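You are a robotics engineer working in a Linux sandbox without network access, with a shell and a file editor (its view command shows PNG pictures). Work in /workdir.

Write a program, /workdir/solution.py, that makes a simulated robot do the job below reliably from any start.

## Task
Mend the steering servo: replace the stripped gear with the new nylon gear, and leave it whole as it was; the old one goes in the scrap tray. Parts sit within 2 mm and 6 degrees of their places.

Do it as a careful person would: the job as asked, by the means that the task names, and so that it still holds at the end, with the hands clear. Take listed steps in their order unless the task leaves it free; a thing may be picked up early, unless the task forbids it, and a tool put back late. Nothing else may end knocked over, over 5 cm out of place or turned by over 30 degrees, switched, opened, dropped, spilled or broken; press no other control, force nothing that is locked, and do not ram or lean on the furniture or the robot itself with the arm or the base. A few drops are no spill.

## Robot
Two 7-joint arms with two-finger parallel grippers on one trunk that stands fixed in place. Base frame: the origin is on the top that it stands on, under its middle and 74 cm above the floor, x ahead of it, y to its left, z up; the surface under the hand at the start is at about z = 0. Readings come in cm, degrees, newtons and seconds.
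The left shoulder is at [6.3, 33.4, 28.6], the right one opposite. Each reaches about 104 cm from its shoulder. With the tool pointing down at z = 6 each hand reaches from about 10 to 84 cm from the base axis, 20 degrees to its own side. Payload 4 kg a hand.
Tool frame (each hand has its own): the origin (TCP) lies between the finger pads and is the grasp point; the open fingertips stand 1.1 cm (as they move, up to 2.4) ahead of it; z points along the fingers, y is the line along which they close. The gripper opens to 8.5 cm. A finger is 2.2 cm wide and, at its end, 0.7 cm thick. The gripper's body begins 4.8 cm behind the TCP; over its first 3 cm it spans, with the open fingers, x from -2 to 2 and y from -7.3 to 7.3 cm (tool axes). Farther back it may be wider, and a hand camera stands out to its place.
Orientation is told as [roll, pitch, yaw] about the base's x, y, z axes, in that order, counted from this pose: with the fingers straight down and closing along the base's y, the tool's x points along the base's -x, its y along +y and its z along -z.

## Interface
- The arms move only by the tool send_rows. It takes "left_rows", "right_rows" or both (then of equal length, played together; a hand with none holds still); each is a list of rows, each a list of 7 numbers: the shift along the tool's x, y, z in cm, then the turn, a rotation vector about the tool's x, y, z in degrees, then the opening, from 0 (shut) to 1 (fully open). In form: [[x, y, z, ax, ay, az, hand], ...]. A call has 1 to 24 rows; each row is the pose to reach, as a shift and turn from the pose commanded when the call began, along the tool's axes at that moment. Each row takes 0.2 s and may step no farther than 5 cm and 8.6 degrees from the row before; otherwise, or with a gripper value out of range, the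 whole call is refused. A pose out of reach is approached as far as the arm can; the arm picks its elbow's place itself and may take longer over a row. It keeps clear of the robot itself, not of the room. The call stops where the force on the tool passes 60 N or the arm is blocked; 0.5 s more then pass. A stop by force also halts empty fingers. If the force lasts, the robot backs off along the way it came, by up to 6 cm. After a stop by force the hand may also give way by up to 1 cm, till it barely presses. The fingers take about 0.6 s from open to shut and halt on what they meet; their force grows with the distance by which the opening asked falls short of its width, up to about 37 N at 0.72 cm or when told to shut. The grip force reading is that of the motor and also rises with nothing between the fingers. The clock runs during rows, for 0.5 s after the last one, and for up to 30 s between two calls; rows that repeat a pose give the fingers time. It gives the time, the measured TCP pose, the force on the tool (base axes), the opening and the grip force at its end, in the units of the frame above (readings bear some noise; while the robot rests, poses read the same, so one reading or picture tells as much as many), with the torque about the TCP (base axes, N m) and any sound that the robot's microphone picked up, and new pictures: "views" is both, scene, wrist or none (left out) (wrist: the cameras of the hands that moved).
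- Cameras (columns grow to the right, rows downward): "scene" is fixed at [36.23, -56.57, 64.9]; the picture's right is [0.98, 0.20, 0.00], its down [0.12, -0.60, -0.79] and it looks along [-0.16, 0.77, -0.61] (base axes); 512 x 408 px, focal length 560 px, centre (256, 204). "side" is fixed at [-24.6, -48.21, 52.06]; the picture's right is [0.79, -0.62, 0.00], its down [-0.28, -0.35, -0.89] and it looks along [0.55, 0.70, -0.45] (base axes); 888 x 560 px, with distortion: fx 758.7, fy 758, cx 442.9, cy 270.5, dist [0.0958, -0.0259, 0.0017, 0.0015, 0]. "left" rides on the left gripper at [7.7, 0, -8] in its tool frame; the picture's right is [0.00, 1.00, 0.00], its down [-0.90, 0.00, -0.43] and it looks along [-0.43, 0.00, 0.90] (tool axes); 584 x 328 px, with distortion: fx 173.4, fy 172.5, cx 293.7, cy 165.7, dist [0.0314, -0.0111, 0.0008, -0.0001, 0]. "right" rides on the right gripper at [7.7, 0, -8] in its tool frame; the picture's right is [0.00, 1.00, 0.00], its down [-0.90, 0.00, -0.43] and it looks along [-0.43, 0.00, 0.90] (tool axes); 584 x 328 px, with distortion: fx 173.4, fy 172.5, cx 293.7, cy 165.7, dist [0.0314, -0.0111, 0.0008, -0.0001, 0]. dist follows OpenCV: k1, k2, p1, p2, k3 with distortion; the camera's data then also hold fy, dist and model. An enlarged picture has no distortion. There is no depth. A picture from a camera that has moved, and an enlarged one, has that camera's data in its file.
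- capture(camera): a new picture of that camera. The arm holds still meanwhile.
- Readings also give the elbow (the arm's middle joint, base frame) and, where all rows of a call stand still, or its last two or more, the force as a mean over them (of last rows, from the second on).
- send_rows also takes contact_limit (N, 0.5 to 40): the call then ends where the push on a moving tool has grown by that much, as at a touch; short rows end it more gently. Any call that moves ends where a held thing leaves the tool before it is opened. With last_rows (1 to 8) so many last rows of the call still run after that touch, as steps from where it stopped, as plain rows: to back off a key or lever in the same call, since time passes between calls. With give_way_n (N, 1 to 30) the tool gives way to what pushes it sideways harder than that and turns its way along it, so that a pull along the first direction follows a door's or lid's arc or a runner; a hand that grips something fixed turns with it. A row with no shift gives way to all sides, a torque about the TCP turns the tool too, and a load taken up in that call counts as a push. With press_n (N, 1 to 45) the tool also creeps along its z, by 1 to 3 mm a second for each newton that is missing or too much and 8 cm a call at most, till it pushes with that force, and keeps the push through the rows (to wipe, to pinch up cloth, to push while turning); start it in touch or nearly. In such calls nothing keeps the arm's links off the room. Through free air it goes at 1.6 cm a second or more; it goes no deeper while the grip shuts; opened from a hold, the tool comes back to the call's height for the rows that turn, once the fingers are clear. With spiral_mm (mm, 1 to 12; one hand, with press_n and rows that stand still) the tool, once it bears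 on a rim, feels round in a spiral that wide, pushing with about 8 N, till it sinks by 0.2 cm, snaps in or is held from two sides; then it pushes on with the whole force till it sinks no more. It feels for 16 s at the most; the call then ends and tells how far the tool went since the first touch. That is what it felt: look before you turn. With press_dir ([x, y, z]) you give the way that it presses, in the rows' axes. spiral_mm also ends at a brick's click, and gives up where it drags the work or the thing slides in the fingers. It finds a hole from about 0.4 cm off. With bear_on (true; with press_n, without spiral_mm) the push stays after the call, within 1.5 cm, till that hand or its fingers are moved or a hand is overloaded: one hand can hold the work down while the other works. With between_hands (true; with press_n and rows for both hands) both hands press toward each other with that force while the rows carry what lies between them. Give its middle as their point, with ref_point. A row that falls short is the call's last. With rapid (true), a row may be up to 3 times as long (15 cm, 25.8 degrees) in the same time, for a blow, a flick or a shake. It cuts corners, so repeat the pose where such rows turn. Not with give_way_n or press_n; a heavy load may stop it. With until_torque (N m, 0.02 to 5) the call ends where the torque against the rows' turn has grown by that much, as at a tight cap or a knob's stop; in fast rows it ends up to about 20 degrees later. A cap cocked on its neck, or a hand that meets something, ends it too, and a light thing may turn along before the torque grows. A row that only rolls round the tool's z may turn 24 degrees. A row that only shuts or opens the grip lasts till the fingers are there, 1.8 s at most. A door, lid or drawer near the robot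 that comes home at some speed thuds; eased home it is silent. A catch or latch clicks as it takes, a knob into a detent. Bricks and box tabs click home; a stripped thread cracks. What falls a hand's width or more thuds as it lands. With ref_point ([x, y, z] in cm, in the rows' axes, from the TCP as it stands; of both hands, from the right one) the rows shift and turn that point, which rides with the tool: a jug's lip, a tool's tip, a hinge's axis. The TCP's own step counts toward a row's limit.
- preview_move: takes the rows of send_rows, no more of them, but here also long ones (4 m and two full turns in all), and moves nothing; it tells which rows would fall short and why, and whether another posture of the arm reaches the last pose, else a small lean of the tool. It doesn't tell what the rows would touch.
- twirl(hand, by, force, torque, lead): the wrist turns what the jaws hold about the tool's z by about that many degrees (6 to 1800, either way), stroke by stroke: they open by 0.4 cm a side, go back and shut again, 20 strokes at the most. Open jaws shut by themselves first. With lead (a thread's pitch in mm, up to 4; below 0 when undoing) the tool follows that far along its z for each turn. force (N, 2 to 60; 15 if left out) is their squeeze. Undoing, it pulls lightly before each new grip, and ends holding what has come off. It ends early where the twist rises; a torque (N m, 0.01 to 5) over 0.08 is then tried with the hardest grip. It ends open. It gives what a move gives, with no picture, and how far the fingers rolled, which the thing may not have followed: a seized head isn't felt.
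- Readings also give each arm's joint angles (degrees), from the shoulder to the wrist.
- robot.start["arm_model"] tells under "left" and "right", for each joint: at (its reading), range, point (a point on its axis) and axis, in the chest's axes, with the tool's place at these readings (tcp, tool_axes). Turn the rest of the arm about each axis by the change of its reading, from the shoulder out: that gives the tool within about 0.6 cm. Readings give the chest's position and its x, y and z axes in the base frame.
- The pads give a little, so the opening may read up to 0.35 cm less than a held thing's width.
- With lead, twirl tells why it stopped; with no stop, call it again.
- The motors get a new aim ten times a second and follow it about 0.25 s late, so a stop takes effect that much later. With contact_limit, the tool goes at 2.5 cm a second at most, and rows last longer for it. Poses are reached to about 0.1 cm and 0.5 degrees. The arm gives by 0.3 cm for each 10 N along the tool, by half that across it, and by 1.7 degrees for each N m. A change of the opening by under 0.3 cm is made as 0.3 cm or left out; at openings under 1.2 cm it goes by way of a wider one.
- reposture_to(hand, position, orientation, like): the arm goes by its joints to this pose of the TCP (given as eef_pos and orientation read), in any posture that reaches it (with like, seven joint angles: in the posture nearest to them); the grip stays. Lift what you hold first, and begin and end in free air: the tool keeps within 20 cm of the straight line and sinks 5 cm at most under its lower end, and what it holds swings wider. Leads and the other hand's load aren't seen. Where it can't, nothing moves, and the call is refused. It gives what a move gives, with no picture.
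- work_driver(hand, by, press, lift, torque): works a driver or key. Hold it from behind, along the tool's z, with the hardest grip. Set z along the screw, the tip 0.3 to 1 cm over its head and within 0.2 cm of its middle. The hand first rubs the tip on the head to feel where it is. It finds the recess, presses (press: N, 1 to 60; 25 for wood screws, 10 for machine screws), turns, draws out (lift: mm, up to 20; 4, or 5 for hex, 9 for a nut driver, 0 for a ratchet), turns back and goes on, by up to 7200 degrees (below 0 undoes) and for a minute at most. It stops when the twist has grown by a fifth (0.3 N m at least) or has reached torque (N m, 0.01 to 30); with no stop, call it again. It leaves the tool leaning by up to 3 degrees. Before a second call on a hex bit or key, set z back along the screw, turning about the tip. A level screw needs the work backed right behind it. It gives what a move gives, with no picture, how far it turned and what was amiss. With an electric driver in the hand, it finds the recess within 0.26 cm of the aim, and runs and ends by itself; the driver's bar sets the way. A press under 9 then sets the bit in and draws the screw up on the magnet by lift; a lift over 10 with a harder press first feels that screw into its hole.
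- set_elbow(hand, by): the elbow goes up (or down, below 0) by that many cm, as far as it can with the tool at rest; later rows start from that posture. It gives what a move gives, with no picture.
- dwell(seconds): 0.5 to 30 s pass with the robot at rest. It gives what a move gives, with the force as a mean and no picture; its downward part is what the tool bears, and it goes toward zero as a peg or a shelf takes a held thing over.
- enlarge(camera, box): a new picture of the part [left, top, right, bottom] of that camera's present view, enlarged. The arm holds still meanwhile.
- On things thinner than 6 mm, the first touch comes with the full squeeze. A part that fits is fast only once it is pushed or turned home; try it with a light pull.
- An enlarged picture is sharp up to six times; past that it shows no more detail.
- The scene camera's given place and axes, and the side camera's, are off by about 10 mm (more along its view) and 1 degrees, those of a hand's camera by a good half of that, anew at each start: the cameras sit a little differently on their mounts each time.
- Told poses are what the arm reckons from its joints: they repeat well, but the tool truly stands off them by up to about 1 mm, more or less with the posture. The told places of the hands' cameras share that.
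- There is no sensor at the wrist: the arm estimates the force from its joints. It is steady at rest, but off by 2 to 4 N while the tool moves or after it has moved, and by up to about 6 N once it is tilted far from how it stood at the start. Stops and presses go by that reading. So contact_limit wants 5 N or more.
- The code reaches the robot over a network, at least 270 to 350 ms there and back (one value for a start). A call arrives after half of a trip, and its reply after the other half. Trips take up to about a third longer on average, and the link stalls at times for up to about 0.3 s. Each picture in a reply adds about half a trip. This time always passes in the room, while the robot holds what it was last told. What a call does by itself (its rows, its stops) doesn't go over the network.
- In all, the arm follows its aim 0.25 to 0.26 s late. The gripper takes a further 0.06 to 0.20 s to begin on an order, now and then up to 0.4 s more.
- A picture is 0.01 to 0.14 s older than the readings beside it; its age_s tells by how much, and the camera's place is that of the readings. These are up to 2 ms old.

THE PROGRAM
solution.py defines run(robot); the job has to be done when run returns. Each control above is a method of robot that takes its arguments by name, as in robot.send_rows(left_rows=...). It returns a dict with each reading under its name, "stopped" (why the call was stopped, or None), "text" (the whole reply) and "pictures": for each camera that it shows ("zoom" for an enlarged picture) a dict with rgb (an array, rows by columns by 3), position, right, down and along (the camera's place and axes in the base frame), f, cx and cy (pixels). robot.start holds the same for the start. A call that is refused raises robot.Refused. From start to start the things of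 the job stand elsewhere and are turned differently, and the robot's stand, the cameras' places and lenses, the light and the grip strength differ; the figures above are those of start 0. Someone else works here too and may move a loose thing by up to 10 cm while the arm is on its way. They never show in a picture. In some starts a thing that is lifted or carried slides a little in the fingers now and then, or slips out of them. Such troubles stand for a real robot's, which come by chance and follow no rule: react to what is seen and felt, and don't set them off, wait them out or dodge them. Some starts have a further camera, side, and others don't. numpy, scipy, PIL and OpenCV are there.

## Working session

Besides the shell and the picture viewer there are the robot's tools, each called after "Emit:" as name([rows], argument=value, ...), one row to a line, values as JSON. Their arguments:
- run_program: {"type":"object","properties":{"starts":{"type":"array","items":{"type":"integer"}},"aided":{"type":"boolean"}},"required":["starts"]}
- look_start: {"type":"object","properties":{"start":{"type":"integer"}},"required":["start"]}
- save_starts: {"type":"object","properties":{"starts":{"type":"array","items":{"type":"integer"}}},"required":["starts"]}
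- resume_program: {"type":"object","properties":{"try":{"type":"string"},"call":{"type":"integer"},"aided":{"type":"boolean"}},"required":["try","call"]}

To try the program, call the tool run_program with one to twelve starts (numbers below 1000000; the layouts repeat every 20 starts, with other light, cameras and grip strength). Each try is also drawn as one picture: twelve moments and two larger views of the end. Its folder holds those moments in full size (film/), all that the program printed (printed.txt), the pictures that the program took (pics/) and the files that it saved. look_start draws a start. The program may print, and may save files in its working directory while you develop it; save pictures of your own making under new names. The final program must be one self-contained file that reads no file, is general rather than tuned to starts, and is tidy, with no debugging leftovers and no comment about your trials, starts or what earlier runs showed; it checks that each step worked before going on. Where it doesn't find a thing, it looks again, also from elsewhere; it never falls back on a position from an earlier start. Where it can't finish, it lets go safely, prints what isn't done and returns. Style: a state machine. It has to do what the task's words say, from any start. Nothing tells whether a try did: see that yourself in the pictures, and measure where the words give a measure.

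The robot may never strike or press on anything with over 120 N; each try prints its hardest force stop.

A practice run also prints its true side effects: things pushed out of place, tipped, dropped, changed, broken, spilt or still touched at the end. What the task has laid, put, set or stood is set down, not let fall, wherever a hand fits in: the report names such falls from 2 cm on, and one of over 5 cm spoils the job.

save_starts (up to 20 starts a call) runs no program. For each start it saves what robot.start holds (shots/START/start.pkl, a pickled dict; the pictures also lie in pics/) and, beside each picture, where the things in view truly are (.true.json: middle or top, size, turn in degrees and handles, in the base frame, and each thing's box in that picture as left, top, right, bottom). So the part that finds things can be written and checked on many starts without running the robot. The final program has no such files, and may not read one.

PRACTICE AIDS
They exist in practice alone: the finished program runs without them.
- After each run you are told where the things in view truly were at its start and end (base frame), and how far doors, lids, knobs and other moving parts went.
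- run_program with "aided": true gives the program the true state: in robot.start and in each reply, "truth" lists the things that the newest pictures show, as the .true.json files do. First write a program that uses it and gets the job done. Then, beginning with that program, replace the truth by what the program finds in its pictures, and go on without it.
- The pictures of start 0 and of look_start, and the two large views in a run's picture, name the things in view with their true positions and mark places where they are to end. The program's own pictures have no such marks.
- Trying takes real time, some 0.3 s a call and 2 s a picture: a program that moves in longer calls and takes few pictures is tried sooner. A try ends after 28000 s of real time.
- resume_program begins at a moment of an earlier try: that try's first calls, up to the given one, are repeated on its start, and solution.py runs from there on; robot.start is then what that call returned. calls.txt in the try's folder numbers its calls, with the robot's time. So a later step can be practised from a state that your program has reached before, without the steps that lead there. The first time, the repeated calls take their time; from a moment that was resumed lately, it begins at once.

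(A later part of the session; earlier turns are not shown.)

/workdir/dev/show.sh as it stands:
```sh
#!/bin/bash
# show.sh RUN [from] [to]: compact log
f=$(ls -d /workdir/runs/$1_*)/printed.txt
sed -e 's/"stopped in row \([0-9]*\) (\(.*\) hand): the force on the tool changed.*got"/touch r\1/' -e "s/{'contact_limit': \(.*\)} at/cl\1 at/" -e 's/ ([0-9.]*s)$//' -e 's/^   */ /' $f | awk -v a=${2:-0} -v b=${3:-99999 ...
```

Emit:
run_program(starts=[0,4,8,13,1,17])

```text
start 0: the program ran to its end; ended at 378 s after 313 calls; force stops 0; side effects: none; picture: runs/013_start0/film.png
truly, at the start (base frame, cm): steering servo middle [27.2, 9.8, 4.2], turned -100.0 degrees; nylon gear middle [23.6, -11.6, 1.9], turned -4.0 degrees; gear cover middle [27.3, 10.0, 6.5], turned -100.0 degrees; blue servo horn middle [26.9, 8.1, 8.5], turned -100.0 degrees; scrap tray top [14.4, -2.9, 1.1], turned -15.0 degrees; leaflet middle [50.9, 12.0, 13.3], turned -94.0 degrees; teal club t-shirt middle [28.2, 60.2, 4.3], its own corners (two of the hem, then the upper outer ends) [[27.5, 72.7, 0.9], [29.8, 58.2, 0.2], [17.6, 69.9, 0.3], [34.4, 68.4, 0.1]], the middle of its top edge [25.3, 47.2, 1.1], 13% lying open; repair board middle [25.9, 6.4, 1.4], turned -86.0 degrees
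truly, at the end (base frame, cm): steering servo middle [27.1, 9.7, 4.2], turned -100.0 degrees; brass gear middle [27.4, 11.4, 6.0], turned -100.0 degrees; nylon gear middle [23.6, -11.6, 1.9], turned -4.0 degrees; output gear middle [23.2, -4.8, 3.3], turned -103.0 degrees; gear cover middle [20.9, 22.3, 2.4], turned -80.0 degrees; blue servo horn middle [31.8, -2.3, 1.8], turned -120.0 degrees; stripped gear middle [30.4, 21.1, 1.9], turned -120.0 degrees; scrap tray top [13.5, -3.7, 1.0], turned -4.0 degrees; leaflet middle [50.9, 12.0, 13.3], turned -94.0 degrees; repair board middle [25.9, 6.4, 1.4], turned -86.0 degrees; scrap tray middle [13.4, -3.7, 1.9], turned -4.0 degrees; teal club t-shirt middle [28.2, 60.2, 4.3], its own corners (two of the hem, then the upper outer ends) [[27.5, 72.7, 0.9], [29.8, 58.2, 0.2], [17.6, 69.9, 0.3], [34.4, 68.4, 0.1]], the middle of its top edge [25.3, 47.2, 1.1], 13% lying open
 335.7 RECOVER right stripped gear -> None
 338.6 PLAN right stripped gear -> None
      grasp [30.24 20.91 15.05] yaw -119.6 tilt 0.4 berth [30.35 21.24  1.1 ] yaw -105.8 tilt 0.0 goal [30.2  20.9   3.76] yaw -119.6 tilt 0.3 (0.0s)
 338.6 CARRY right stripped gear -> None
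      L079 n=1 share 0.72 [30.37 21.29 11.39] yaw -105.7 tilt 0.1 (0.2s)
      L080 n=26 share 0.72 [30.37 21.29 11.39] yaw -105.7 tilt 0.1 (0.3s)
CARRY: the stripped gear cannot be made out in the fingers
 341.3 RECOVER right stripped gear -> None
 344.2 PLAN right stripped gear -> None
      grasp [30.25 21.   15.05] yaw -119.6 tilt 0.4 berth [30.35 21.24  1.1 ] yaw -105.8 tilt 0.0 goal [30.2  20.9   3.76] yaw -119.6 tilt 0.3 (0.0s)
 344.2 CARRY right stripped gear -> None
      L081 n=1 share 0.74 [30.35 21.33 11.39] yaw -105.7 tilt 0.1 (0.2s)
      L082 n=26 share 0.74 [30.35 21.33 11.39] yaw -105.7 tilt 0.1 (0.3s)
CARRY: the stripped gear cannot be made out in the fingers
 347.1 RECOVER right stripped gear -> None
 350.0 PLAN right stripped gear -> None
      grasp [30.21 20.96 15.03] yaw -119.6 tilt 0.4 berth [30.35 21.24  1.1 ] yaw -105.8 tilt 0.0 goal [30.2  20.9   3.76] yaw -119.6 tilt 0.3 (0.0s)
 350.0 CARRY right stripped gear -> None
      L083 n=1 share 0.72 [30.33 21.29 11.44] yaw -105.8 tilt 0.1 (0.2s)
      L084 n=26 share 0.72 [30.33 21.29 11.44] yaw -105.8 tilt 0.1 (0.3s)
CARRY: the stripped gear cannot be made out in the fingers
 352.9 RECOVER right stripped gear -> None
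 355.7 PLAN right stripped gear -> None
      grasp [30.28 21.01 15.04] yaw -119.6 tilt 0.4 berth [30.35 21.24  1.1 ] yaw -105.8 tilt 0.0 goal [30.2  20.9   3.76] yaw -119.6 tilt 0.3 (0.0s)
 355.7 CARRY right stripped gear -> None
      L085 n=1 share 0.70 [30.35 21.33 11.32] yaw -105.7 tilt 0.4 (0.1s)
      L086 n=26 share 0.70 [30.35 21.33 11.32] yaw -105.7 tilt 0.4 (0.2s)
CARRY: the stripped gear cannot be made out in the fingers
 358.6 RECOVER right stripped gear -> None
CHOOSE: too many attempts
 361.5 FINISH right stripped gear -> None
      send {'contact_limit': 6.0} at [30.24 20.94  3.63] err [0.04 0.04 3.63] F [ 1.  -1.3  4.9] w 2.27 ["stopped in row 17 (right hand): the force on the tool changed by as much as was asked; the commanded pose now lies on the row's line, as far along as the tool got"]
Not done: the stripped gear is not in the scrap tray; the nylon gear is not in the servo; the output gear is not in the servo; the gear cover is not in the servo; the servo horn is not in the servo

start 4: the program ran to its end; ended at 966 s after 759 calls; force stops 0; side effects: none; picture: runs/013_start4/film.png
truly, at the start (base frame, cm): steering servo middle [21.1, 9.0, 4.2], turned -152.0 degrees; nylon gear middle [11.9, -18.3, 1.9], turned 42.0 degrees; gear cover middle [21.3, 9.1, 6.5], turned -152.0 degrees; blue servo horn middle [19.6, 8.2, 8.5], turned -152.0 degrees; scrap tray top [24.1, -15.0, 1.5], turned -92.0 degrees; leaflet middle [47.7, 6.7, 13.3], turned -87.0 degrees; scrap tray middle [24.1, -15.0, 2.4], turned -92.0 degrees; repair board middle [20.2, 1.2, 1.4], turned -92.0 degrees
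truly, at the end (base frame, cm): steering servo middle [21.1, 8.9, 4.2], turned -152.0 degrees; brass gear middle [22.6, 9.7, 6.0], turned -152.0 degrees; nylon gear middle [11.9, -18.3, 1.9], turned 42.0 degrees; output gear middle [16.3, -9.6, 3.3], turned -176.0 degrees; gear cover middle [23.5, -2.6, 2.4], turned -152.0 degrees; blue servo horn middle [17.4, 18.1, 1.8], turned -152.0 degrees; stripped gear middle [21.1, 8.9, 6.3], turned -152.0 degrees; scrap tray top [24.1, -15.0, 1.5], turned -92.0 degrees; teal club t-shirt middle [23.1, 55.2, 4.3], its own corners (two of the hem, then the upper outer ends) [[22.5, 67.7, 0.9], [24.7, 53.2, 0.2], [12.6, 64.9, 0.3], [29.4, 63.4, 0.1]], the middle of its top edge [20.3, 42.2, 1.1], 13% lying open
tray
 849.7 PLAN left stripped gear -> scrap tray
 852.0 PLAN right stripped gear -> scrap tray
 854.3 PLAN left stripped gear -> scrap tray
 856.6 PLAN right stripped gear -> scrap tray
 858.9 PLAN left stripped gear -> scrap tray
 861.2 PLAN right stripped gear -> scrap tray
 863.5 PLAN left stripped gear -> scrap tray
 865.8 PLAN right stripped gear -> scrap tray
 868.1 PLAN left stripped gear -> scrap tray
 870.4 PLAN right stripped gear -> scrap tray
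 872.7 PLAN left stripped gear -> scrap tray
 875.0 PLAN right stripped gear -> scrap tray
 877.3 PLAN left stripped gear -> scrap tray
 879.6 PLAN right stripped gear -> scrap tray
 881.9 PLAN left stripped gear -> scrap tray
 884.2 PLAN right stripped gear -> scrap tray
 886.5 PLAN left stripped gear -> scrap tray
 888.8 PLAN right stripped gear -> scrap tray
 891.1 PLAN left stripped gear -> scrap tray
 893.4 PLAN right stripped gear -> scrap tray
 895.7 PLAN left stripped gear -> scrap tray
 898.0 PLAN right stripped gear -> scrap tray
 900.3 PLAN left stripped gear -> scrap tray
 902.6 PLAN right stripped gear -> scrap tray
 904.9 PLAN left stripped gear -> scrap tray
 907.3 PLAN right stripped gear -> scrap tray
 909.7 PLAN left stripped gear -> scrap tray
 912.1 PLAN right stripped gear -> scrap tray
 914.5 PLAN left stripped gear -> scrap tray
 916.8 PLAN right stripped gear -> scrap tray
 919.0 PLAN left stripped gear -> scrap tray
 921.3 PLAN right stripped gear -> scrap tray
 923.6 PLAN left stripped gear -> scrap tray
 925.9 PLAN right stripped gear -> scrap tray
 928.1 PLAN left stripped gear -> scrap tray
 930.4 PLAN right stripped gear -> scrap tray
 932.7 PLAN left stripped gear -> scrap tray
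 934.9 PLAN right stripped gear -> scrap tray
 937.2 PLAN left stripped gear -> scrap tray
 939.5 PLAN right stripped gear -> scrap tray
 941.7 PLAN left stripped gear -> scrap tray
 944.0 PLAN right stripped gear -> scrap tray
 946.3 PLAN left stripped gear -> scrap tray
 948.5 PLAN right stripped gear -> scrap tray
 950.8 PLAN left stripped gear -> scrap tray
 953.0 PLAN right stripped gear -> scrap tray
 955.3 PLAN left stripped gear -> scrap tray
 957.6 PLAN right stripped gear -> scrap tray
 959.8 PLAN left stripped gear -> scrap tray
CHOOSE: too many attempts
 962.1 FINISH right stripped gear -> None
Not done: the stripped gear is not in the scrap tray; the nylon gear is not in the servo; the output gear is not in the servo; the gear cover is not in the servo; the servo horn is not in the servo

start 8: the program ran to its end; ended at 412 s after 270 calls; force stops 0; side effects: none; picture: runs/013_start8/film.png
truly, at the start (base frame, cm): steering servo middle [33.5, 20.2, 4.2], turned -138.0 degrees; nylon gear middle [19.6, 5.9, 0.9], turned -162.0 degrees; gear cover middle [33.6, 20.3, 6.5], turned -138.0 degrees; blue servo horn middle [32.2, 19.1, 8.5], turned -138.0 degrees; scrap tray top [33.0, 6.5, 1.5], turned -172.0 degrees; teal club t-shirt middle [33.2, 65.2, 4.3], its own corners (two of the hem, then the upper outer ends) [[32.5, 77.7, 0.9], [34.8, 63.2, 0.2], [22.6, 74.9, 0.3], [39.4, 73.4, 0.1]], the middle of its top edge [30.3, 52.2, 1.1], 13% lying open; scrap tray middle [33.0, 6.5, 2.4], turned -172.0 degrees; repair board middle [31.4, 11.6, 1.4], turned -102.0 degrees; leaflet middle [58.4, 16.7, 13.3], turned -92.0 degrees
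truly, at the end (base frame, cm): steering servo middle [33.5, 20.1, 4.2], turned -138.0 degrees; nylon gear middle [33.5, 20.1, 6.3], turned 72.0 degrees; gear cover middle [33.7, 20.2, 6.5], turned -138.0 degrees; blue servo horn middle [32.2, 18.9, 8.5], turned -138.0 degrees; stripped gear middle [33.2, 6.6, 2.3], turned -78.0 degrees; scrap tray top [33.0, 6.5, 1.5], turned -172.0 degrees; repair board middle [31.5, 11.6, 1.4], turned -102.0 degrees; scrap tray middle [33.0, 6.5, 2.4], turned -172.0 degrees; leaflet middle [58.4, 16.7, 13.3], turned -92.0 degrees
[33.7  20.26  8.01] err [0.04 0.04 0.  ] F [1.6 0.2 0.7] w 3.47 
 357.2 CHECK right gear cover -> servo
      L054 n=1 share 0.76 [33.59 20.03  1.1 ] yaw -137.5 tilt 0.0 (0.1s)
      L055 n=1 share 0.82 [33.7  20.18  5.19] yaw -137.6 tilt 1.5 (0.1s)
         gear cover in servo: [-0.21 -0.    4.08] yaw -0.1 tilt 0.0 
 358.8 PLAN right servo horn -> servo
      grasp [28.12 28.62  3.8 ] yaw -127.7 tilt 0.0 berth [32.34 18.88  7.89] yaw -137.5 tilt 0.0 goal [32.34 18.88 10.59] yaw -127.5 tilt 0.0 (0.9s)
 358.8 APPROACH right servo horn -> servo
      L056 n=1 share 0.92 [28.13 28.57  1.03] yaw -137.9 tilt 0.9 (0.2s)
      L057 n=1 share 0.93 [28.13 28.61  1.1 ] yaw -137.8 tilt 0.7 (0.2s)
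 368.7 GRASP right servo horn -> servo
      send {'contact_limit': 6.0} at [28.09 28.62  3.82] err [-0.03  0.03  0.02] F [-0.5 -1.5  3. ] w 3.67 
 379.6 CARRY right servo horn -> servo
      L058 n=1 share 0.81 [33.61 20.04  1.1 ] yaw -137.4 tilt 0.0 (0.1s)
      L059 n=1 share 0.88 [32.35 18.82 11.34] yaw -137.6 tilt 0.9 (0.2s)
         servo horn in hand: [-0.02  0.09 -2.62] yaw -10.2 tilt 0.8 [ 0.54  0.62 -0.  ]
 382.8 SET right servo horn -> servo
      L060 n=1 share 0.84 [32.33 18.88  9.33] yaw -137.6 tilt 0.2 (0.2s)
         servo horn in hand: [-0.02  0.09 -2.65] yaw -10.2 tilt 0.9 [ 0.65  0.55 -0.  ]
      send {'contact_limit': 6.0} at [32.32 18.99 10.56] err [0.01 0.07 0.62] F [ 1.  -0.3  2.8] w 2.54 ["stopped in row 17 (right hand): the force on the tool changed by as much as was asked; the commanded pose now lies on the row's line, as far along as the tool got"]
 395.5 CHECK right servo horn -> servo
      L061 n=1 share 0.84 [33.61 20.04  1.1 ] yaw -137.6 tilt 0.0 (0.1s)
      L062 n=1 share 0.92 [32.34 18.91  7.91] yaw -137.6 tilt 0.6 (0.2s)
         servo horn in servo: [ 1.72 -0.02  6.79] yaw 0.0 tilt 0.0 
 396.8 INSPECT right None -> None
      L063 n=1 share 0.82 [33.19  6.4   0.96] yaw 8.4 tilt 0.5 (0.1s)
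      L064 n=1 share 0.67 [33.24  6.6   1.38] yaw -64.0 tilt 0.1 (0.2s)
         stripped gear in scrap tray: [-0.    0.12  0.14] yaw -72.6 tilt 0.5 
      L065 n=1 share 0.81 [33.62 20.06  1.1 ] yaw -137.6 tilt 0.0 (0.1s)
      L066 n=1 share 0.84 [33.73 20.19  5.15] yaw -137.7 tilt 1.6 (0.1s)
         gear cover in servo: [-0.19  0.01  4.08] yaw 0.1 tilt 0.0 
      L067 n=1 share 0.92 [32.34 18.91  7.87] yaw -137.6 tilt 0.5 (0.2s)
         servo horn in servo: [ 1.72 -0.01  6.79] yaw 0.0 tilt 0.0 
 407.4 FINISH right None -> None
The servo is mended.

start 13: the program ran to its end; ended at 370 s after 303 calls; force stops 0; side effects: none; picture: runs/013_start13/film.png
truly, at the start (base frame, cm): steering servo middle [26.6, 8.5, 4.2], turned -85.0 degrees; nylon gear middle [15.6, -5.9, 0.8], turned -14.0 degrees; gear cover middle [26.6, 8.7, 6.5], turned -85.0 degrees; blue servo horn middle [26.8, 6.8, 8.5], turned -85.0 degrees; scrap tray top [17.1, -15.9, 1.2], turned -116.0 degrees; leaflet middle [51.8, -2.0, 13.3], turned -89.0 degrees; repair board middle [25.8, -1.9, 1.4], turned -80.0 degrees; scrap tray middle [17.0, -15.9, 2.1], turned -116.0 degrees; teal club t-shirt middle [28.1, 50.2, 4.3], its own corners (two of the hem, then the upper outer ends) [[27.4, 62.7, 0.9], [29.7, 48.2, 0.2], [17.6, 59.9, 0.3], [34.4, 58.4, 0.1]], the middle of its top edge [25.3, 37.2, 1.1], 13% lying open
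truly, at the end (base frame, cm): steering servo middle [26.6, 8.4, 4.2], turned -85.0 degrees; brass gear middle [26.5, 10.1, 6.0], turned -86.0 degrees; nylon gear middle [15.6, -5.9, 0.8], turned -14.0 degrees; output gear middle [24.3, -13.3, 3.3], turned -29.0 degrees; gear cover middle [29.6, -5.5, 2.4], turned -105.0 degrees; blue servo horn middle [16.8, 8.4, 1.8], turned -65.0 degrees; stripped gear middle [16.8, 16.1, 1.9], turned -162.0 degrees; scrap tray top [16.1, -17.0, 1.1], turned -90.0 degrees; repair board middle [25.8, -1.9, 1.4], turned -80.0 degrees; scrap tray middle [15.9, -17.1, 1.9], turned -90.0 degrees; teal club t-shirt middle [28.1, 50.2, 4.3], its own corners (two of the hem, then the upper outer ends) [[27.4, 62.7, 0.9], [29.7, 48.2, 0.2], [17.6, 59.9, 0.3], [34.4, 58.4, 0.1]], the middle of its top edge [25.3, 37.2, 1.1], 13% lying open; leaflet middle [51.8, -2.0, 13.3], turned -89.0 degrees
0.2s)
      L099 n=26 share 0.71 [ 15.89 -16.9   11.31] yaw -137.4 tilt 0.3 (0.3s)
CARRY: the stripped gear cannot be made out in the fingers
 331.0 RECOVER right stripped gear -> scrap tray
 334.0 PLAN right stripped gear -> scrap tray
      grasp [ 16.1  -16.94  15.03] yaw -165.5 tilt 12.2 berth [ 15.98 -16.88   0.91] yaw -151.8 tilt 0.0 goal [ 16.04 -16.97   3.66] yaw -165.5 tilt 12.0 (0.0s)
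 334.0 CARRY right stripped gear -> scrap tray
      L100 n=1 share 0.68 [ 16.02 -16.88   0.49] yaw 88.7 tilt 7.7 (0.1s)
      L101 n=1 share 0.70 [ 15.98 -16.97  11.29] yaw -137.4 tilt 0.2 (0.2s)
      L102 n=26 share 0.70 [ 15.98 -16.97  11.29] yaw -137.4 tilt 0.2 (0.3s)
CARRY: the stripped gear cannot be made out in the fingers
 336.7 RECOVER right stripped gear -> scrap tray
 339.7 PLAN right stripped gear -> scrap tray
      grasp [ 16.17 -16.96  15.04] yaw -165.4 tilt 11.7 berth [ 15.96 -16.9    0.89] yaw -151.7 tilt 0.0 goal [ 16.03 -16.98   3.65] yaw -165.4 tilt 12.0 (0.0s)
 339.7 CARRY right stripped gear -> scrap tray
      L103 n=1 share 0.78 [ 16.1  -17.08   0.6 ] yaw 88.8 tilt 8.1 (0.1s)
      L104 n=1 share 0.71 [ 15.91 -16.95  11.31] yaw -167.4 tilt 0.3 (0.2s)
      L105 n=26 share 0.71 [ 15.91 -16.95  11.31] yaw -137.4 tilt 0.3 (0.3s)
CARRY: the stripped gear cannot be made out in the fingers
 342.5 RECOVER right stripped gear -> scrap tray
 345.4 PLAN right stripped gear -> scrap tray
      grasp [ 16.06 -16.98  15.03] yaw -165.4 tilt 12.2 berth [ 16.04 -17.09   0.99] yaw -151.7 tilt 0.0 goal [ 16.1  -17.18   3.75] yaw -165.4 tilt 12.0 (0.0s)
 345.4 CARRY right stripped gear -> scrap tray
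      L106 n=1 share 0.80 [ 16.08 -17.09   0.57] yaw 88.8 tilt 8.0 (0.1s)
      L107 n=1 share 0.72 [ 15.99 -17.17  11.29] yaw -167.4 tilt 0.2 (0.2s)
      L108 n=26 share 0.72 [ 15.99 -17.17  11.29] yaw -167.4 tilt 0.2 (0.3s)
CARRY: the stripped gear cannot be made out in the fingers
 348.2 RECOVER right stripped gear -> scrap tray
CHOOSE: too many attempts
 351.1 FINISH right stripped gear -> scrap tray
      send {'contact_limit': 6.0} at [16.83 16.15  3.76] err [0.02 0.02 3.76] F [-0.8  0.2  2.5] w 2.2 ["stopped in row 16 (right hand): the force on the tool changed by as much as was asked; the commanded pose now lies on the row's line, as far along as the tool got"]
Not done: the stripped gear is not in the scrap tray; the nylon gear is not in the servo; the output gear is not in the servo; the gear cover is not in the servo; the servo horn is not in the servo

start 1: the program ran to its end; ended at 392 s after 275 calls; force stops 0; side effects: none; picture: runs/013_start1/film.png
truly, at the start (base frame, cm): steering servo middle [35.2, 24.0, 4.2], turned -164.0 degrees; nylon gear middle [20.5, 1.9, 1.9], turned 172.0 degrees; gear cover middle [35.4, 24.0, 6.5], turned -164.0 degrees; blue servo horn middle [33.6, 23.5, 8.5], turned -164.0 degrees; scrap tray top [7.1, 8.2, 1.5], turned -55.0 degrees; leaflet middle [44.6, 1.8, 13.3], turned -137.0 degrees; repair board middle [26.2, 16.6, 1.4], turned -132.0 degrees; teal club t-shirt middle [62.4, 51.0, 4.3], its own corners (two of the hem, then the upper outer ends) [[70.8, 60.3, 0.9], [62.2, 48.4, 0.2], [61.9, 65.3, 0.3], [72.7, 52.3, 0.1]], the middle of its top edge [51.2, 43.8, 1.1], 13% lying open; scrap tray middle [7.1, 8.2, 2.4], turned -55.0 degrees
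truly, at the end (base frame, cm): steering servo middle [35.2, 23.8, 4.2], turned -164.0 degrees; nylon gear middle [35.2, 23.8, 6.3], turned 167.0 degrees; gear cover middle [35.4, 23.9, 6.6], turned -163.0 degrees; blue servo horn middle [33.6, 23.3, 8.5], turned -164.0 degrees; stripped gear middle [7.9, 8.3, 2.3], turned -143.0 degrees; scrap tray top [7.1, 8.2, 1.5], turned -55.0 degrees; repair board middle [26.3, 16.6, 1.4], turned -132.0 degrees; leaflet middle [44.6, 1.8, 13.3], turned -137.0 degrees; scrap tray middle [7.1, 8.2, 2.4], turned -55.0 degrees; teal club t-shirt middle [62.4, 51.0, 4.3], its own corners (two of the hem, then the upper outer ends) [[70.8, 60.3, 0.9], [62.2, 48.4, 0.2], [61.9, 65.3, 0.3], [72.7, 52.3, 0.1]], the middle of its top edge [51.2, 43.8, 1.1], 13% lying open
 2} at [35.48 23.96  7.46] err [0.03 0.07 0.1 ] F [-0.1  1.2  3.6] w 3.48 
 339.3 CHECK right gear cover -> servo
      L056 n=1 share 0.65 [35.29 23.79  1.1 ] yaw -163.3 tilt 0.0 (0.1s)
      L057 n=1 share 0.79 [35.42 23.87  5.28] yaw -163.3 tilt 1.5 (0.1s)
         gear cover in servo: [-0.15 -0.02  4.08] yaw -0.0 tilt 0.0 
 340.7 PLAN right servo horn -> servo
      grasp [23.34 21.92  3.8 ] yaw -153.7 tilt 0.0 berth [33.66 23.3   7.89] yaw -163.2 tilt 0.0 goal [33.66 23.3  10.59] yaw -153.3 tilt 0.0 (1.0s)
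 340.7 APPROACH right servo horn -> servo
      L058 n=1 share 0.90 [23.31 21.92  1.  ] yaw -163.6 tilt 0.8 (0.2s)
      L059 n=1 share 0.93 [23.35 21.96  1.13] yaw -163.5 tilt 0.4 (0.2s)
 348.8 GRASP right servo horn -> servo
      send {'contact_limit': 6.0} at [23.35 22.02  3.78] err [0.02 0.08 0.  ] F [ 0.8 -0.5  1.3] w 3.68 
 359.1 CARRY right servo horn -> servo
      L060 n=1 share 0.65 [35.25 23.79  1.1 ] yaw -163.4 tilt 0.0 (0.1s)
      L061 n=1 share 0.85 [33.62 23.29 11.35] yaw -163.9 tilt 0.6 (0.2s)
         servo horn in hand: [-0.01  0.04 -2.59] yaw -10.3 tilt 0.6 [-0.48  0.27  0.  ]
 361.0 SET right servo horn -> servo
      L062 n=1 share 0.85 [33.62 23.29  9.37] yaw -163.4 tilt 0.2 (0.2s)
         servo horn in hand: [-0.04  0.04 -2.61] yaw -10.3 tilt 0.7 [-0.6  0.3  0. ]
      send {'contact_limit': 6.0} at [33.61 23.41 10.51] err [0.04 0.06 0.62] F [ 1.4 -0.3  1.1] w 2.52 ["stopped in row 18 (right hand): the force on the tool changed by as much as was asked; the commanded pose now lies on the row's line, as far along as the tool got"]
 373.2 CHECK right servo horn -> servo
      L063 n=1 share 0.76 [35.25 23.75  1.1 ] yaw -163.2 tilt 0.0 (0.1s)
      L064 n=1 share 0.92 [33.6  23.26  7.89] yaw -163.5 tilt 0.2 (0.2s)
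         servo horn in servo: [ 1.72 -0.    6.79] yaw -0.2 tilt 0.0 
 374.4 INSPECT right None -> None
      L065 n=1 share 0.70 [7.58 8.74 2.23] yaw 125.2 tilt 0.9 (0.1s)
      L066 n=1 share 0.57 [8.11 8.39 1.82] yaw -129.2 tilt 0.9 (0.2s)
         stripped gear in scrap tray: [-0.58 -0.24 -0.41] yaw 105.6 tilt 1.9 
      L067 n=1 share 0.69 [35.24 23.79  1.1 ] yaw -163.3 tilt 0.0 (0.1s)
      L068 n=1 share 0.88 [35.45 23.86  5.36] yaw -162.9 tilt 0.8 (0.1s)
         gear cover in servo: [-0.18 -0.    4.08] yaw 0.4 tilt 0.0 
      L069 n=1 share 0.92 [33.62 23.28  7.86] yaw -163.4 tilt 0.2 (0.1s)
         servo horn in servo: [1.68 0.02 6.79] yaw -0.2 tilt 0.0 
 387.9 FINISH right None -> None
The servo is mended.

start 17: the program ran to its end; ended at 533 s after 372 calls; force stops 0; side effects: none; picture: runs/013_start17/film.png
truly, at the start (base frame, cm): steering servo middle [33.5, 8.5, 4.2], turned -87.0 degrees; nylon gear middle [19.5, -17.7, 1.9], turned -100.0 degrees; gear cover middle [33.5, 8.7, 6.5], turned -87.0 degrees; blue servo horn middle [33.6, 6.8, 8.5], turned -87.0 degrees; scrap tray top [17.6, -9.4, 1.3], turned 178.0 degrees; leaflet middle [53.0, -1.1, 13.3], turned -91.0 degrees; repair board middle [29.1, 1.4, 1.4], turned -95.0 degrees; teal club t-shirt middle [28.1, 50.2, 4.3], its own corners (two of the hem, then the upper outer ends) [[27.5, 62.7, 0.9], [29.7, 48.2, 0.2], [17.6, 59.9, 0.3], [34.4, 58.4, 0.1]], the middle of its top edge [25.3, 37.2, 1.1], 13% lying open
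truly, at the end (base frame, cm): steering servo middle [27.7, 12.5, 4.5], turned -6.0 degrees; nylon gear middle [27.7, 12.8, 6.6], turned 24.0 degrees; output gear middle [29.4, 12.7, 7.5], turned -6.0 degrees; gear cover middle [27.5, 12.8, 6.8], turned -6.0 degrees; blue servo horn middle [23.6, 8.3, 1.9], turned -65.0 degrees; stripped gear middle [14.5, -9.0, 1.7], turned -48.0 degrees; scrap tray top [15.4, -9.1, 1.0], turned 175.0 degrees; repair board middle [29.1, 1.5, 1.3], turned -95.0 degrees; leaflet middle [53.0, -1.1, 13.3], turned -91.0 degrees; scrap tray middle [15.3, -9.1, 1.9], turned 175.0 degrees; teal club t-shirt middle [28.1, 50.2, 4.3], its own corners (two of the hem, then the upper outer ends) [[27.5, 62.7, 0.9], [29.7, 48.2, 0.2], [17.6, 59.9, 0.3], [34.4, 58.4, 0.1]], the middle of its top edge [25.3, 37.2, 1.1], 13% lying open
.13 -0.04  0.03] F [  0.8   0.6 -10.3] w 3.49 
CARRY: the spot on the board is not free
 499.5 RECOVER right gear cover -> None
      send  at [31.04 -3.51 15.01] err [-0.08  0.02 -0.02] F [  1.2  -0.9 -10.8] w 3.49 
 501.5 PLAN right gear cover -> None
      grasp [31.04 -3.51 15.01] yaw -5.0 tilt 1.1 berth [25.72  1.89  1.1 ] yaw -3.2 tilt 0.0 goal [25.77  1.93  3.88] yaw -5.0 tilt 0.6 (0.1s)
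 501.5 CARRY right gear cover -> None
      send  at [28.69  1.68 15.06] err [-0.12  0.02  0.03] F [ 0.3 -0.9 -9.4] w 3.49 
      send  at [28.72  1.67 13.98] err [-0.09  0.01 -0.02] F [ 0.5  0.4 -7.6] w 3.49 
CARRY: the spot on the board is not free
 504.6 RECOVER right gear cover -> None
      send  at [28.8   1.7  14.98] err [0.08 0.03 0.  ] F [-0.5  2.4 -8.9] w 3.49 
 506.6 PLAN right gear cover -> None
      grasp [28.8   1.7  14.98] yaw -5.1 tilt 0.4 berth [33.24 17.44  1.1 ] yaw -43.3 tilt 0.0 goal [33.3  17.43  3.88] yaw -45.1 tilt 0.6 (0.1s)
 506.6 CARRY right gear cover -> None
      send  at [35.5  15.34 14.89] err [ 0.04  0.07 -0.09] F [-0.3  1.7 -8.3] w 3.49 
      send  at [35.46 15.24 13.96] err [-0.   -0.03 -0.04] F [ 1.2 -0.4 -8.6] w 3.49 
CARRY: the spot on the board is not free
 510.5 RECOVER right gear cover -> None
      send  at [35.49 15.23 14.98] err [ 0.03 -0.01  0.02] F [ 0.6  1.6 -8.7] w 3.49 
 512.5 PLAN right gear cover -> None
      grasp [35.49 15.23 14.98] yaw -44.8 tilt 0.4 berth [ 30.87 -11.47   1.1 ] yaw -63.0 tilt 0.0 goal [ 30.93 -11.5    3.88] yaw -64.8 tilt 0.6 (0.1s)
 512.5 CARRY right gear cover -> None
      send  at [ 32.14 -14.27  14.86] err [-0.09 -0.01 -0.1 ] F [-0.8  1.6 -9.8] w 3.49 
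      send  at [ 32.2  -14.24  13.9 ] err [-0.03  0.02 -0.1 ] F [ 0.6  1.  -7. ] w 3.49 
CARRY: the spot on the board is not free
 517.6 RECOVER right gear cover -> None
      send  at [ 32.17 -14.2   14.96] err [-0.03  0.04  0.06] F [ 0.3  1.5 -9. ] w 3.49 
CHOOSE: too many attempts
 519.6 FINISH right gear cover -> None
      send  at [27.91 11.84 14.89] err [-0.    0.03 -0.01] F [ 0.7  0.4 -9.3] w 3.49 
      send  at [27.93 11.81 14.  ] err [ 0.02 -0.    0.  ] F [ 0.4  1.1 -7.5] w 3.49 
      send {'contact_limit': 6.0} at [27.86 11.91  9.59] err [-0.06  0.1   9.59] F [ 1.1  3.  -6.3] w 3.49 ["stopped in row 18 (right hand): the force on the tool changed by as much as was asked; the commanded pose now lies on the row's line, as far along as the tool got"]
Not done: the gear cover is not in the servo; the servo horn is not in the servo
```

```bash
cd /workdir && sed -i 's|f=$(ls -d /workdir/runs/$1_\*)/printed.txt|f=/workdir/runs/$1/printed.txt|' dev/show.sh && dev/show.sh 013_start17 360 470 | head -90; for s in 0 4 8 13 1 17; do echo == $s; grep -E "press_n|heard" runs/013_start$s/printed.txt | cut -c1-150; done
```

```text
 361.1 PLAN right gear cover -> servo
 grasp [33.13  8.23 19.97] yaw -85.3 tilt 0.2 berth [32.86  6.27  5.18] yaw 5.7 tilt 0.0 goal [32.91  6.32  7.96] yaw 3.8 tilt 0.6
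 361.1 CARRY right gear cover -> servo
 send  at [35.92  6.52 19.97] err [-0.04 -0.01 -0.02] F [ 0.7  1.5 -8.6] w 3.49 
 send  at [35.94  6.57 14.02] err [-0.02  0.04  0.02] F [-0.1  1.6 -9.5] w 3.49 
 L059 n=1 share 0.10 [33.51  6.06  1.1 ] yaw 4.6 tilt 0.0
 L060 n=60 share 0.26 [34.61  7.34  1.1 ] yaw 95.2 tilt 0.0
CARRY: the servo is not where it was
 367.3 RECOVER right gear cover -> servo
 send  at [35.93  6.57 15.  ] err [-0.01  0.   -0.02] F [-0.9  2.6 -8.6] w 3.49 
 369.8 SEARCH right servo -> servo
 send  at [35.91  6.57 20.02] err [-0.03  0.    0.02] F [ -0.8   1.  -10.5] w 3.49 
 send  at [33.05  6.29 19.99] err [-0.01 -0.   -0.01] F [ 0.2  0.4 -8.8] w 3.49 
 L061 n=60 share 0.48 [35.02  6.85  1.1 ] yaw 86.4 tilt 0.0
 373.0 PLAN right gear cover -> servo
 unreachable [34.97  6.71  7.96] yaw 84.6 tilt 0.6
 grasp [33.05  6.29 19.99] yaw -4.5 tilt 0.1 berth [31.75 -5.52  1.1 ] yaw -22.7 tilt 0.0 goal [31.81 -5.49  3.88] yaw -24.5 tilt 0.6
 373.0 CARRY right gear cover -> None
 send  at [34.58 -6.75 19.96] err [-0.02  0.01 -0.04] F [  0.2   1.9 -10.4] w 3.49 
 send  at [34.61 -6.76 13.95] err [ 0.01  0.   -0.05] F [ 0.6  1.8 -8.7] w 3.49 
CARRY: the spot on the board is not free
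 378.2 RECOVER right gear cover -> None
 send  at [34.59 -6.77 15.02] err [-0.02 -0.01  0.07] F [  1.2   0.4 -10.9] w 3.49 
 380.2 PLAN right gear cover -> None
 grasp [34.59 -6.77 15.02] yaw -24.5 tilt 0.5 berth [26.25 17.89  1.1 ] yaw -2.7 tilt 0.0 goal [26.3  17.93  3.88] yaw -4.5 tilt 0.6
 380.2 CARRY right gear cover -> None
 send  at [29.31 17.7  15.02] err [-0.04  0.01  0.07] F [ 0.5  2.5 -9.1] w 3.49 
 send  at [29.43 17.68 14.07] err [ 0.08 -0.01  0.07] F [-1.1  0.4 -8.9] w 3.49 
CARRY: the spot on the board is not free
 384.9 RECOVER right gear cover -> None
 send  at [29.42 17.69 15.11] err [-0.01  0.01  0.04] F [-1.1 -0.5 -8.8] w 3.49 
 386.9 PLAN right gear cover -> None
 grasp [29.42 17.69 15.11] yaw -4.7 tilt 0.5 berth [25.02 -1.07  1.1 ] yaw -2.9 tilt 0.0 goal [25.08 -1.03  3.88] yaw -4.7 tilt 0.6
 386.9 CARRY right gear cover -> None
 send  at [28.15 -1.31 15.07] err [ 0.03 -0.03  0.  ] F [ 0.5  1.2 -9.5] w 3.49 
 send  at [28.07 -1.3  14.05] err [-0.05 -0.02  0.05] F [ 0.8  0.7 -9.4] w 3.49 
CARRY: the spot on the board is not free
 390.9 RECOVER right gear cover -> None
 send  at [28.16 -1.32 15.  ] err [ 0.09 -0.02 -0.05] F [  0.6   0.8 -10.5] w 3.49 
 392.9 PLAN right gear cover -> None
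 grasp [28.16 -1.32 15.  ] yaw -4.7 tilt 0.5 berth [ 31.17 -14.5    1.1 ] yaw -22.9 tilt 0.0 goal [ 31.23 -14.48   3.88] yaw -24.7 tilt 0.6
 392.9 CARRY right gear cover -> None
 send  at [ 34.07 -15.73  15.06] err [0.06 0.02 0.01] F [ 2.3  1.8 -9. ] w 3.49 
 send  at [ 34.08 -15.72  13.95] err [ 0.07  0.03 -0.05] F [ 0.4  1.3 -7.1] w 3.49 
CARRY: the spot on the board is not free
 396.8 RECOVER right gear cover -> None
 send  at [ 34.12 -15.72  14.98] err [ 0.04 -0.    0.03] F [-0.3  1.4 -8.8] w 3.49 
 398.8 PLAN right gear cover -> None
 grasp [ 34.12 -15.72  14.98] yaw -24.8 tilt 0.9 berth [26.56 14.86  1.1 ] yaw -3.0 tilt 0.0 goal [26.61 14.9   3.88] yaw -4.8 tilt 0.6
 398.8 CARRY right gear cover -> None
 send  at [29.55 14.71 14.92] err [-0.1   0.06 -0.03] F [ -0.5  -0.2 -10. ] w 3.49 
 send  at [29.65 14.6  14.04] err [-0.   -0.05  0.04] F [-0.2  0.2 -9. ] w 3.49 
CARRY: the spot on the board is not free
 403.9 RECOVER right gear cover -> None
 send  at [29.62 14.63 15.  ] err [-0.03  0.03 -0.04] F [ 0.4  1.1 -9.7] w 3.49 
 405.9 PLAN right gear cover -> None
 grasp [29.62 14.63 15.  ] yaw -4.8 tilt 0.6 berth [31.56 -8.51  1.1 ] yaw -23.0 tilt 0.0 goal [31.62 -8.49  3.88] yaw -24.8 tilt 0.6
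 405.9 CARRY right gear cover -> None
 send  at [34.38 -9.74 15.  ] err [-0.02  0.03 -0.04] F [ 0.1  1.9 -8.5] w 3.49 
 send  at [34.37 -9.71 13.92] err [-0.03  0.06 -0.08] F [ 0.8 -0.4 -8.9] w 3.49 
CARRY: the spot on the board is not free
 410.6 RECOVER right gear cover -> None
 send  at [34.38 -9.73 14.99] err [ 0.01 -0.02  0.07] F [  0.1   1.  -10.2] w 3.49 
 412.6 PLAN right gear cover -> None
 grasp [34.38 -9.73 14.99] yaw -24.6 tilt 0.5 berth [29.25 17.69  1.1 ] yaw -2.8 tilt 0.0 goal [29.3  17.74  3.88] yaw -4.6 tilt 0.6
 412.6 CARRY right gear cover -> None
 send  at [32.49 17.49 14.94] err [ 0.15 -0.    0.02] F [ 0.   0.1 -9. ] w 3.49 
 send  at [32.39 17.41 14.03] err [ 0.05 -0.08  0.03] F [ 2.1  1.1 -8.1] w 3.49 
CARRY: the spot on the board is not free
 417.5 RECOVER right gear cover -> None
 send  at [32.43 17.42 15.05] err [0.04 0.01 0.02] F [  0.1  -1.3 -11. ] w 3.49 
 419.5 PLAN right gear cover -> None
 grasp [32.43 17.42 15.05] yaw -4.6 tilt 0.4 berth [27.89 -3.26  1.1 ] yaw -2.8 tilt 0.0 goal [27.94 -3.22  3.88] yaw -4.6 tilt 0.6
 419.5 CARRY right gear cover -> None
 send  at [31.   -3.41 15.09] err [0.01 0.06 0.06] F [ 1.3  0.8 -8.6] w 3.49 
 send  at [30.97 -3.44 14.04] err [-0.02  0.03  0.04] F [-0.8  1.6 -8.3] w 3.49 
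CARRY: the spot on the board is not free
 423.8 RECOVER right gear cover -> None
 send  at [30.98 -3.46 15.08] err [ 0.01 -0.02  0.04] F [ 0.3  1.6 -9.8] w 3.49 
 425.8 PLAN right gear cover -> None
 grasp [30.98 -3.46 15.08] yaw -4.6 tilt 0.9 berth [25.72  1.89  1.1 ] yaw -2.8 tilt 0.0 goal [25.77  1.93  3.88] yaw -4.6 tilt 0.6
 425.8 CARRY right gear cover -> None
 send  at [28.84  1.71 15.05] err [0.02 0.02 0.01] F [ 0.3  0.3 -7.8] w 3.49 
 send  at [28.81  1.67 14.04] err [-0.01 -0.02  0.04] F [-0.1  0.1 -8.7] w 3.49 
CARRY: the spot on the board is not free
 428.9 RECOVER right gear cover -> None
 send  at [28.82  1.7  15.03] err [ 0.01  0.03 -0.01] F [  0.3   0.6 -11.7] w 3.49 
 430.8 PLAN right gear cover -> None
 grasp [28.82  1.7  15.03] yaw -4.7 tilt 0.3 berth [33.24 17.44  1.1 ] yaw -42.9 tilt 0.0 goal [33.3  17.43  3.88] yaw -44.7 tilt 0.6
 430.8 CARRY right gear cover -> None
== 0
      send  at [27.19 10.02 11.98] err [-0.01  0.01 -0.  ] F [ 1.1 -0.3  0.5] w 3.52 ['heard: pop']
== 4
      send  at [21.36  9.05 12.03] err [ 0.02 -0.    0.05] F [2.7 0.7 0. ] w 3.53 ['heard: pop']
== 8
      send  at [33.71 20.34 12.  ] err [0.   0.03 0.02] F [-0.1 -2.6  0.2] w 3.47 ['heard: pop']
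      send {'press_n': 24} at [33.68 20.27  8.  ] err [ 0.02  0.05 -0.19] F [-2.5 -8.  23.2] w 3.47 
      send {'press_n': 32} at [33.7  20.26  8.01] err [0.04 0.04 0.01] F [ -5.1 -11.5  31.1] w 3.47 ['heard: snap']
      send {'press_n': 2} at [33.7  20.26  8.01] err [0.04 0.04 0.  ] F [1.6 0.2 0.7] w 3.47 
== 13
      send  at [26.56  8.73 11.96] err [ 0.05  0.05 -0.02] F [-0.7  0.2 -1. ] w 3.48 ['heard: pop']
== 1
      send  at [35.42 24.02 12.04] err [-0.03  0.02  0.06] F [ 0.1 -0.1 -0.4] w 3.48 ['heard: pop']
      send {'press_n': 24} at [35.48 24.03  8.19] err [ 0.03  0.14 -0.26] F [-4.8 -7.  24.3] w 3.48 
      send {'press_n': 32} at [35.54 24.07  7.92] err [ 0.09  0.18 -0.27] F [-5.4 -7.8 30.3] w 3.48 
      send {'press_n': 40} at [35.69 24.15  7.36] err [ 0.24  0.26 -0.56] F [ -7.1 -11.5  40. ] w 3.48 
      send {'press_n': 2} at [35.48 23.96  7.46] err [0.03 0.07 0.1 ] F [-0.1  1.2  3.6] w 3.48 
== 17
      send  at [33.41  8.66 12.  ] err [0.01 0.07 0.02] F [ 0.8 -0.7 -0.4] w 3.53 ['heard: pop']
      send {'press_n': 24} at [33.21  8.4   8.29] err [ 0.05  0.01 -0.19] F [-4.5 -6.1 23.4] w 3.49 ['heard: snap']
      send {'press_n': 2} at [33.2   8.43  8.37] err [0.04 0.04 0.08] F [-1.9 -0.5  1.9] w 3.49 
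```

```bash
cd /workdir && dev/show.sh 013_start17 290 361; echo; dev/show.sh 013_start1 300 340;  echo; dev/show.sh 013_start8 320 358
```

```text
 290.6 CARRY right output gear -> servo
 L046 n=1 share 0.66 [33.13  8.23  1.1 ] yaw -85.5 tilt 0.0
 L047 n=1 share 0.72 [33.32  6.56 11.09] yaw -82.1 tilt 0.2
 output gear in hand: [-0.44 -0.08 -2.97] yaw 3.1 tilt 0.3 [-0.04  0.27  0.  ]
 293.2 SET right output gear -> servo
 L048 n=1 share 0.75 [33.29  6.52  7.49] yaw -82.7 tilt 0.1
 output gear in hand: [-0.43 -0.07 -2.95] yaw 3.0 tilt 0.3 [-0.07  0.29  0.  ]
 send cl6.0 at [33.37  6.1   8.49] err [ 0.   -0.02  0.64] F [-0.6 -0.2  0.2] w 2.29 [touch r20]
 306.6 CHECK right output gear -> servo
 L049 n=1 share 0.67 [33.15  8.21  1.1 ] yaw -85.4 tilt 0.0
 L050 n=1 share 0.86 [33.29  6.54  5.53] yaw -82.2 tilt 0.1
 output gear in servo: [1.7  0.01 4.4 ] yaw 3.2 tilt 0.0 
 308.0 PLAN right gear cover -> servo
 grasp [31.85 -4.47  3.9 ] yaw -86.5 tilt 0.0 berth [33.13  8.41  5.18] yaw -85.4 tilt 0.0 goal [33.13  8.41  7.98] yaw -85.4 tilt 0.0
 308.0 APPROACH right gear cover -> servo
 L051 n=1 share 0.86 [31.85 -4.43  1.15] yaw -86.4 tilt 1.2
 L052 n=1 share 0.88 [31.81 -4.44  1.19] yaw -86.3 tilt 1.2
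 316.9 GRASP right gear cover -> servo
 send cl6.0 at [31.78 -4.44  3.93] err [-0.03  0.05  0.04] F [-0.4  1.1 -0.9] w 4.64 
 329.6 CARRY right gear cover -> servo
 L053 n=1 share 0.57 [33.12  8.23  1.1 ] yaw -85.4 tilt 0.0
 L054 n=1 share 0.79 [33.23  5.4  11.15] yaw -83.7 tilt 0.7
 gear cover in hand: [ 0.05 -0.06 -2.85] yaw 1.9 tilt 0.5 [-0.31 -0.45  0.  ]
 332.7 SET right gear cover -> servo
 L055 n=1 share 0.76 [33.06  8.44  9.4 ] yaw -85.3 tilt 0.6
 gear cover in hand: [-0.02 -0.05 -2.78] yaw 1.8 tilt 0.6 [-0.08 -0.64  0.  ]
 send cl6.0 at [33.2   8.39  8.48] err [0.04 0.   1.12] F [-0.9 -0.4  2. ] w 3.49 [touch r15]
 send {'press_n': 24} at [33.21  8.4   8.29] err [ 0.05  0.01 -0.19] F [-4.5 -6.1 23.4] w 3.49 ['heard: snap']
 send {'press_n': 2} at [33.2   8.43  8.37] err [0.04 0.04 0.08] F [-1.9 -0.5  1.9] w 3.49 
SET: the gear cover stopped 0.4 cm short of its place
 350.2 RECOVER right gear cover -> servo
 send  at [33.12  8.37 13.92] err [-0.08 -0.06 -0.08] F [ 0.6  1.8 -9.6] w 3.49 
 353.5 PLAN right gear cover -> servo
 grasp [33.12  8.37 13.92] yaw -87.2 tilt 0.6 berth [33.1   8.43  5.18] yaw -85.4 tilt 0.0 goal [33.15  8.38  7.96] yaw -87.2 tilt 0.6
 353.5 CARRY right gear cover -> servo
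 send  at [33.28  5.23 13.95] err [-0.01 -0.1  -0.05] F [ 0.   0.9 -8.9] w 3.49 
 L056 n=1 share 0.12 [33.5   7.57  1.1 ] yaw -83.4 tilt 0.0
 L057 n=60 share 0.16 [33.93  8.61  1.1 ] yaw 3.6 tilt 0.0
CARRY: the servo is not where it was
 355.3 RECOVER right gear cover -> servo
 send  at [33.28  5.22 14.97] err [ 0.   -0.01  0.02] F [  0.   -0.9 -10. ] w 3.49 
 357.8 SEARCH right servo -> servo
 send  at [33.24  5.25 19.99] err [-0.04  0.02 -0.01] F [ 1.   0.5 -9.4] w 3.49 
 send  at [33.13  8.23 19.97] err [ 0.01 -0.   -0.03] F [-0.3  0.  -8.1] w 3.49 
 L058 n=60 share 0.54 [33.06  6.29  1.1 ] yaw 5.7 tilt 0.0

 311.8 CARRY right gear cover -> servo
 L053 n=1 share 0.53 [35.23 23.76  1.1 ] yaw -162.7 tilt 0.0
 L054 n=1 share 0.86 [32.5  22.78 11.11] yaw -162.7 tilt 0.6
 gear cover in hand: [ 0.04  0.03 -2.82] yaw 0.1 tilt 0.7 [ 0.22 -0.62  0.  ]
 313.8 SET right gear cover -> servo
 L055 n=1 share 0.85 [35.46 23.78  9.36] yaw -162.7 tilt 0.1
 gear cover in hand: [ 0.08  0.06 -2.87] yaw 0.1 tilt 0.6 [ 0.22 -0.6   0.  ]
 send cl6.0 at [35.45 23.91  8.45] err [-0.    0.02  1.  ] F [-0.6 -0.3  1.7] w 3.48 [touch r17]
 send {'press_n': 24} at [35.48 24.03  8.19] err [ 0.03  0.14 -0.26] F [-4.8 -7.  24.3] w 3.48 
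 send {'press_n': 32} at [35.54 24.07  7.92] err [ 0.09  0.18 -0.27] F [-5.4 -7.8 30.3] w 3.48 
 send {'press_n': 40} at [35.69 24.15  7.36] err [ 0.24  0.26 -0.56] F [ -7.1 -11.5  40. ] w 3.48 
 send {'press_n': 2} at [35.48 23.96  7.46] err [0.03 0.07 0.1 ] F [-0.1  1.2  3.6] w 3.48 
 339.3 CHECK right gear cover -> servo
 L056 n=1 share 0.65 [35.29 23.79  1.1 ] yaw -163.3 tilt 0.0
 L057 n=1 share 0.79 [35.42 23.87  5.28] yaw -163.3 tilt 1.5
 gear cover in servo: [-0.15 -0.02  4.08] yaw -0.0 tilt 0.0 

 328.8 CARRY right gear cover -> servo
 L051 n=1 share 0.63 [33.57 19.97  1.1 ] yaw -137.6 tilt 0.0
 L052 n=1 share 0.88 [31.64 17.97 11.13] yaw -137.5 tilt 0.2
 gear cover in hand: [ 0.05  0.09 -2.89] yaw 0.2 tilt 0.4 [-0.19 -0.38  0.  ]
 332.8 SET right gear cover -> servo
 L053 n=1 share 0.89 [33.74 20.14  9.38] yaw -137.6 tilt 0.2
 gear cover in hand: [ 0.04  0.12 -2.87] yaw 0.1 tilt 0.4 [-0.09 -0.4   0.  ]
 send cl6.0 at [33.65 20.23  8.19] err [-0.01  0.01  0.74] F [ 0.6 -2.4  3.1] w 3.47 [touch r19]
 send {'press_n': 24} at [33.68 20.27  8.  ] err [ 0.02  0.05 -0.19] F [-2.5 -8.  23.2] w 3.47 
 send {'press_n': 32} at [33.7  20.26  8.01] err [0.04 0.04 0.01] F [ -5.1 -11.5  31.1] w 3.47 ['heard: snap']
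 send {'press_n': 2} at [33.7  20.26  8.01] err [0.04 0.04 0.  ] F [1.6 0.2 0.7] w 3.47 
 357.2 CHECK right gear cover -> servo
 L054 n=1 share 0.76 [33.59 20.03  1.1 ] yaw -137.5 tilt 0.0
 L055 n=1 share 0.82 [33.7  20.18  5.19] yaw -137.6 tilt 1.5
 gear cover in servo: [-0.21 -0.    4.08] yaw -0.1 tilt 0.0 
```

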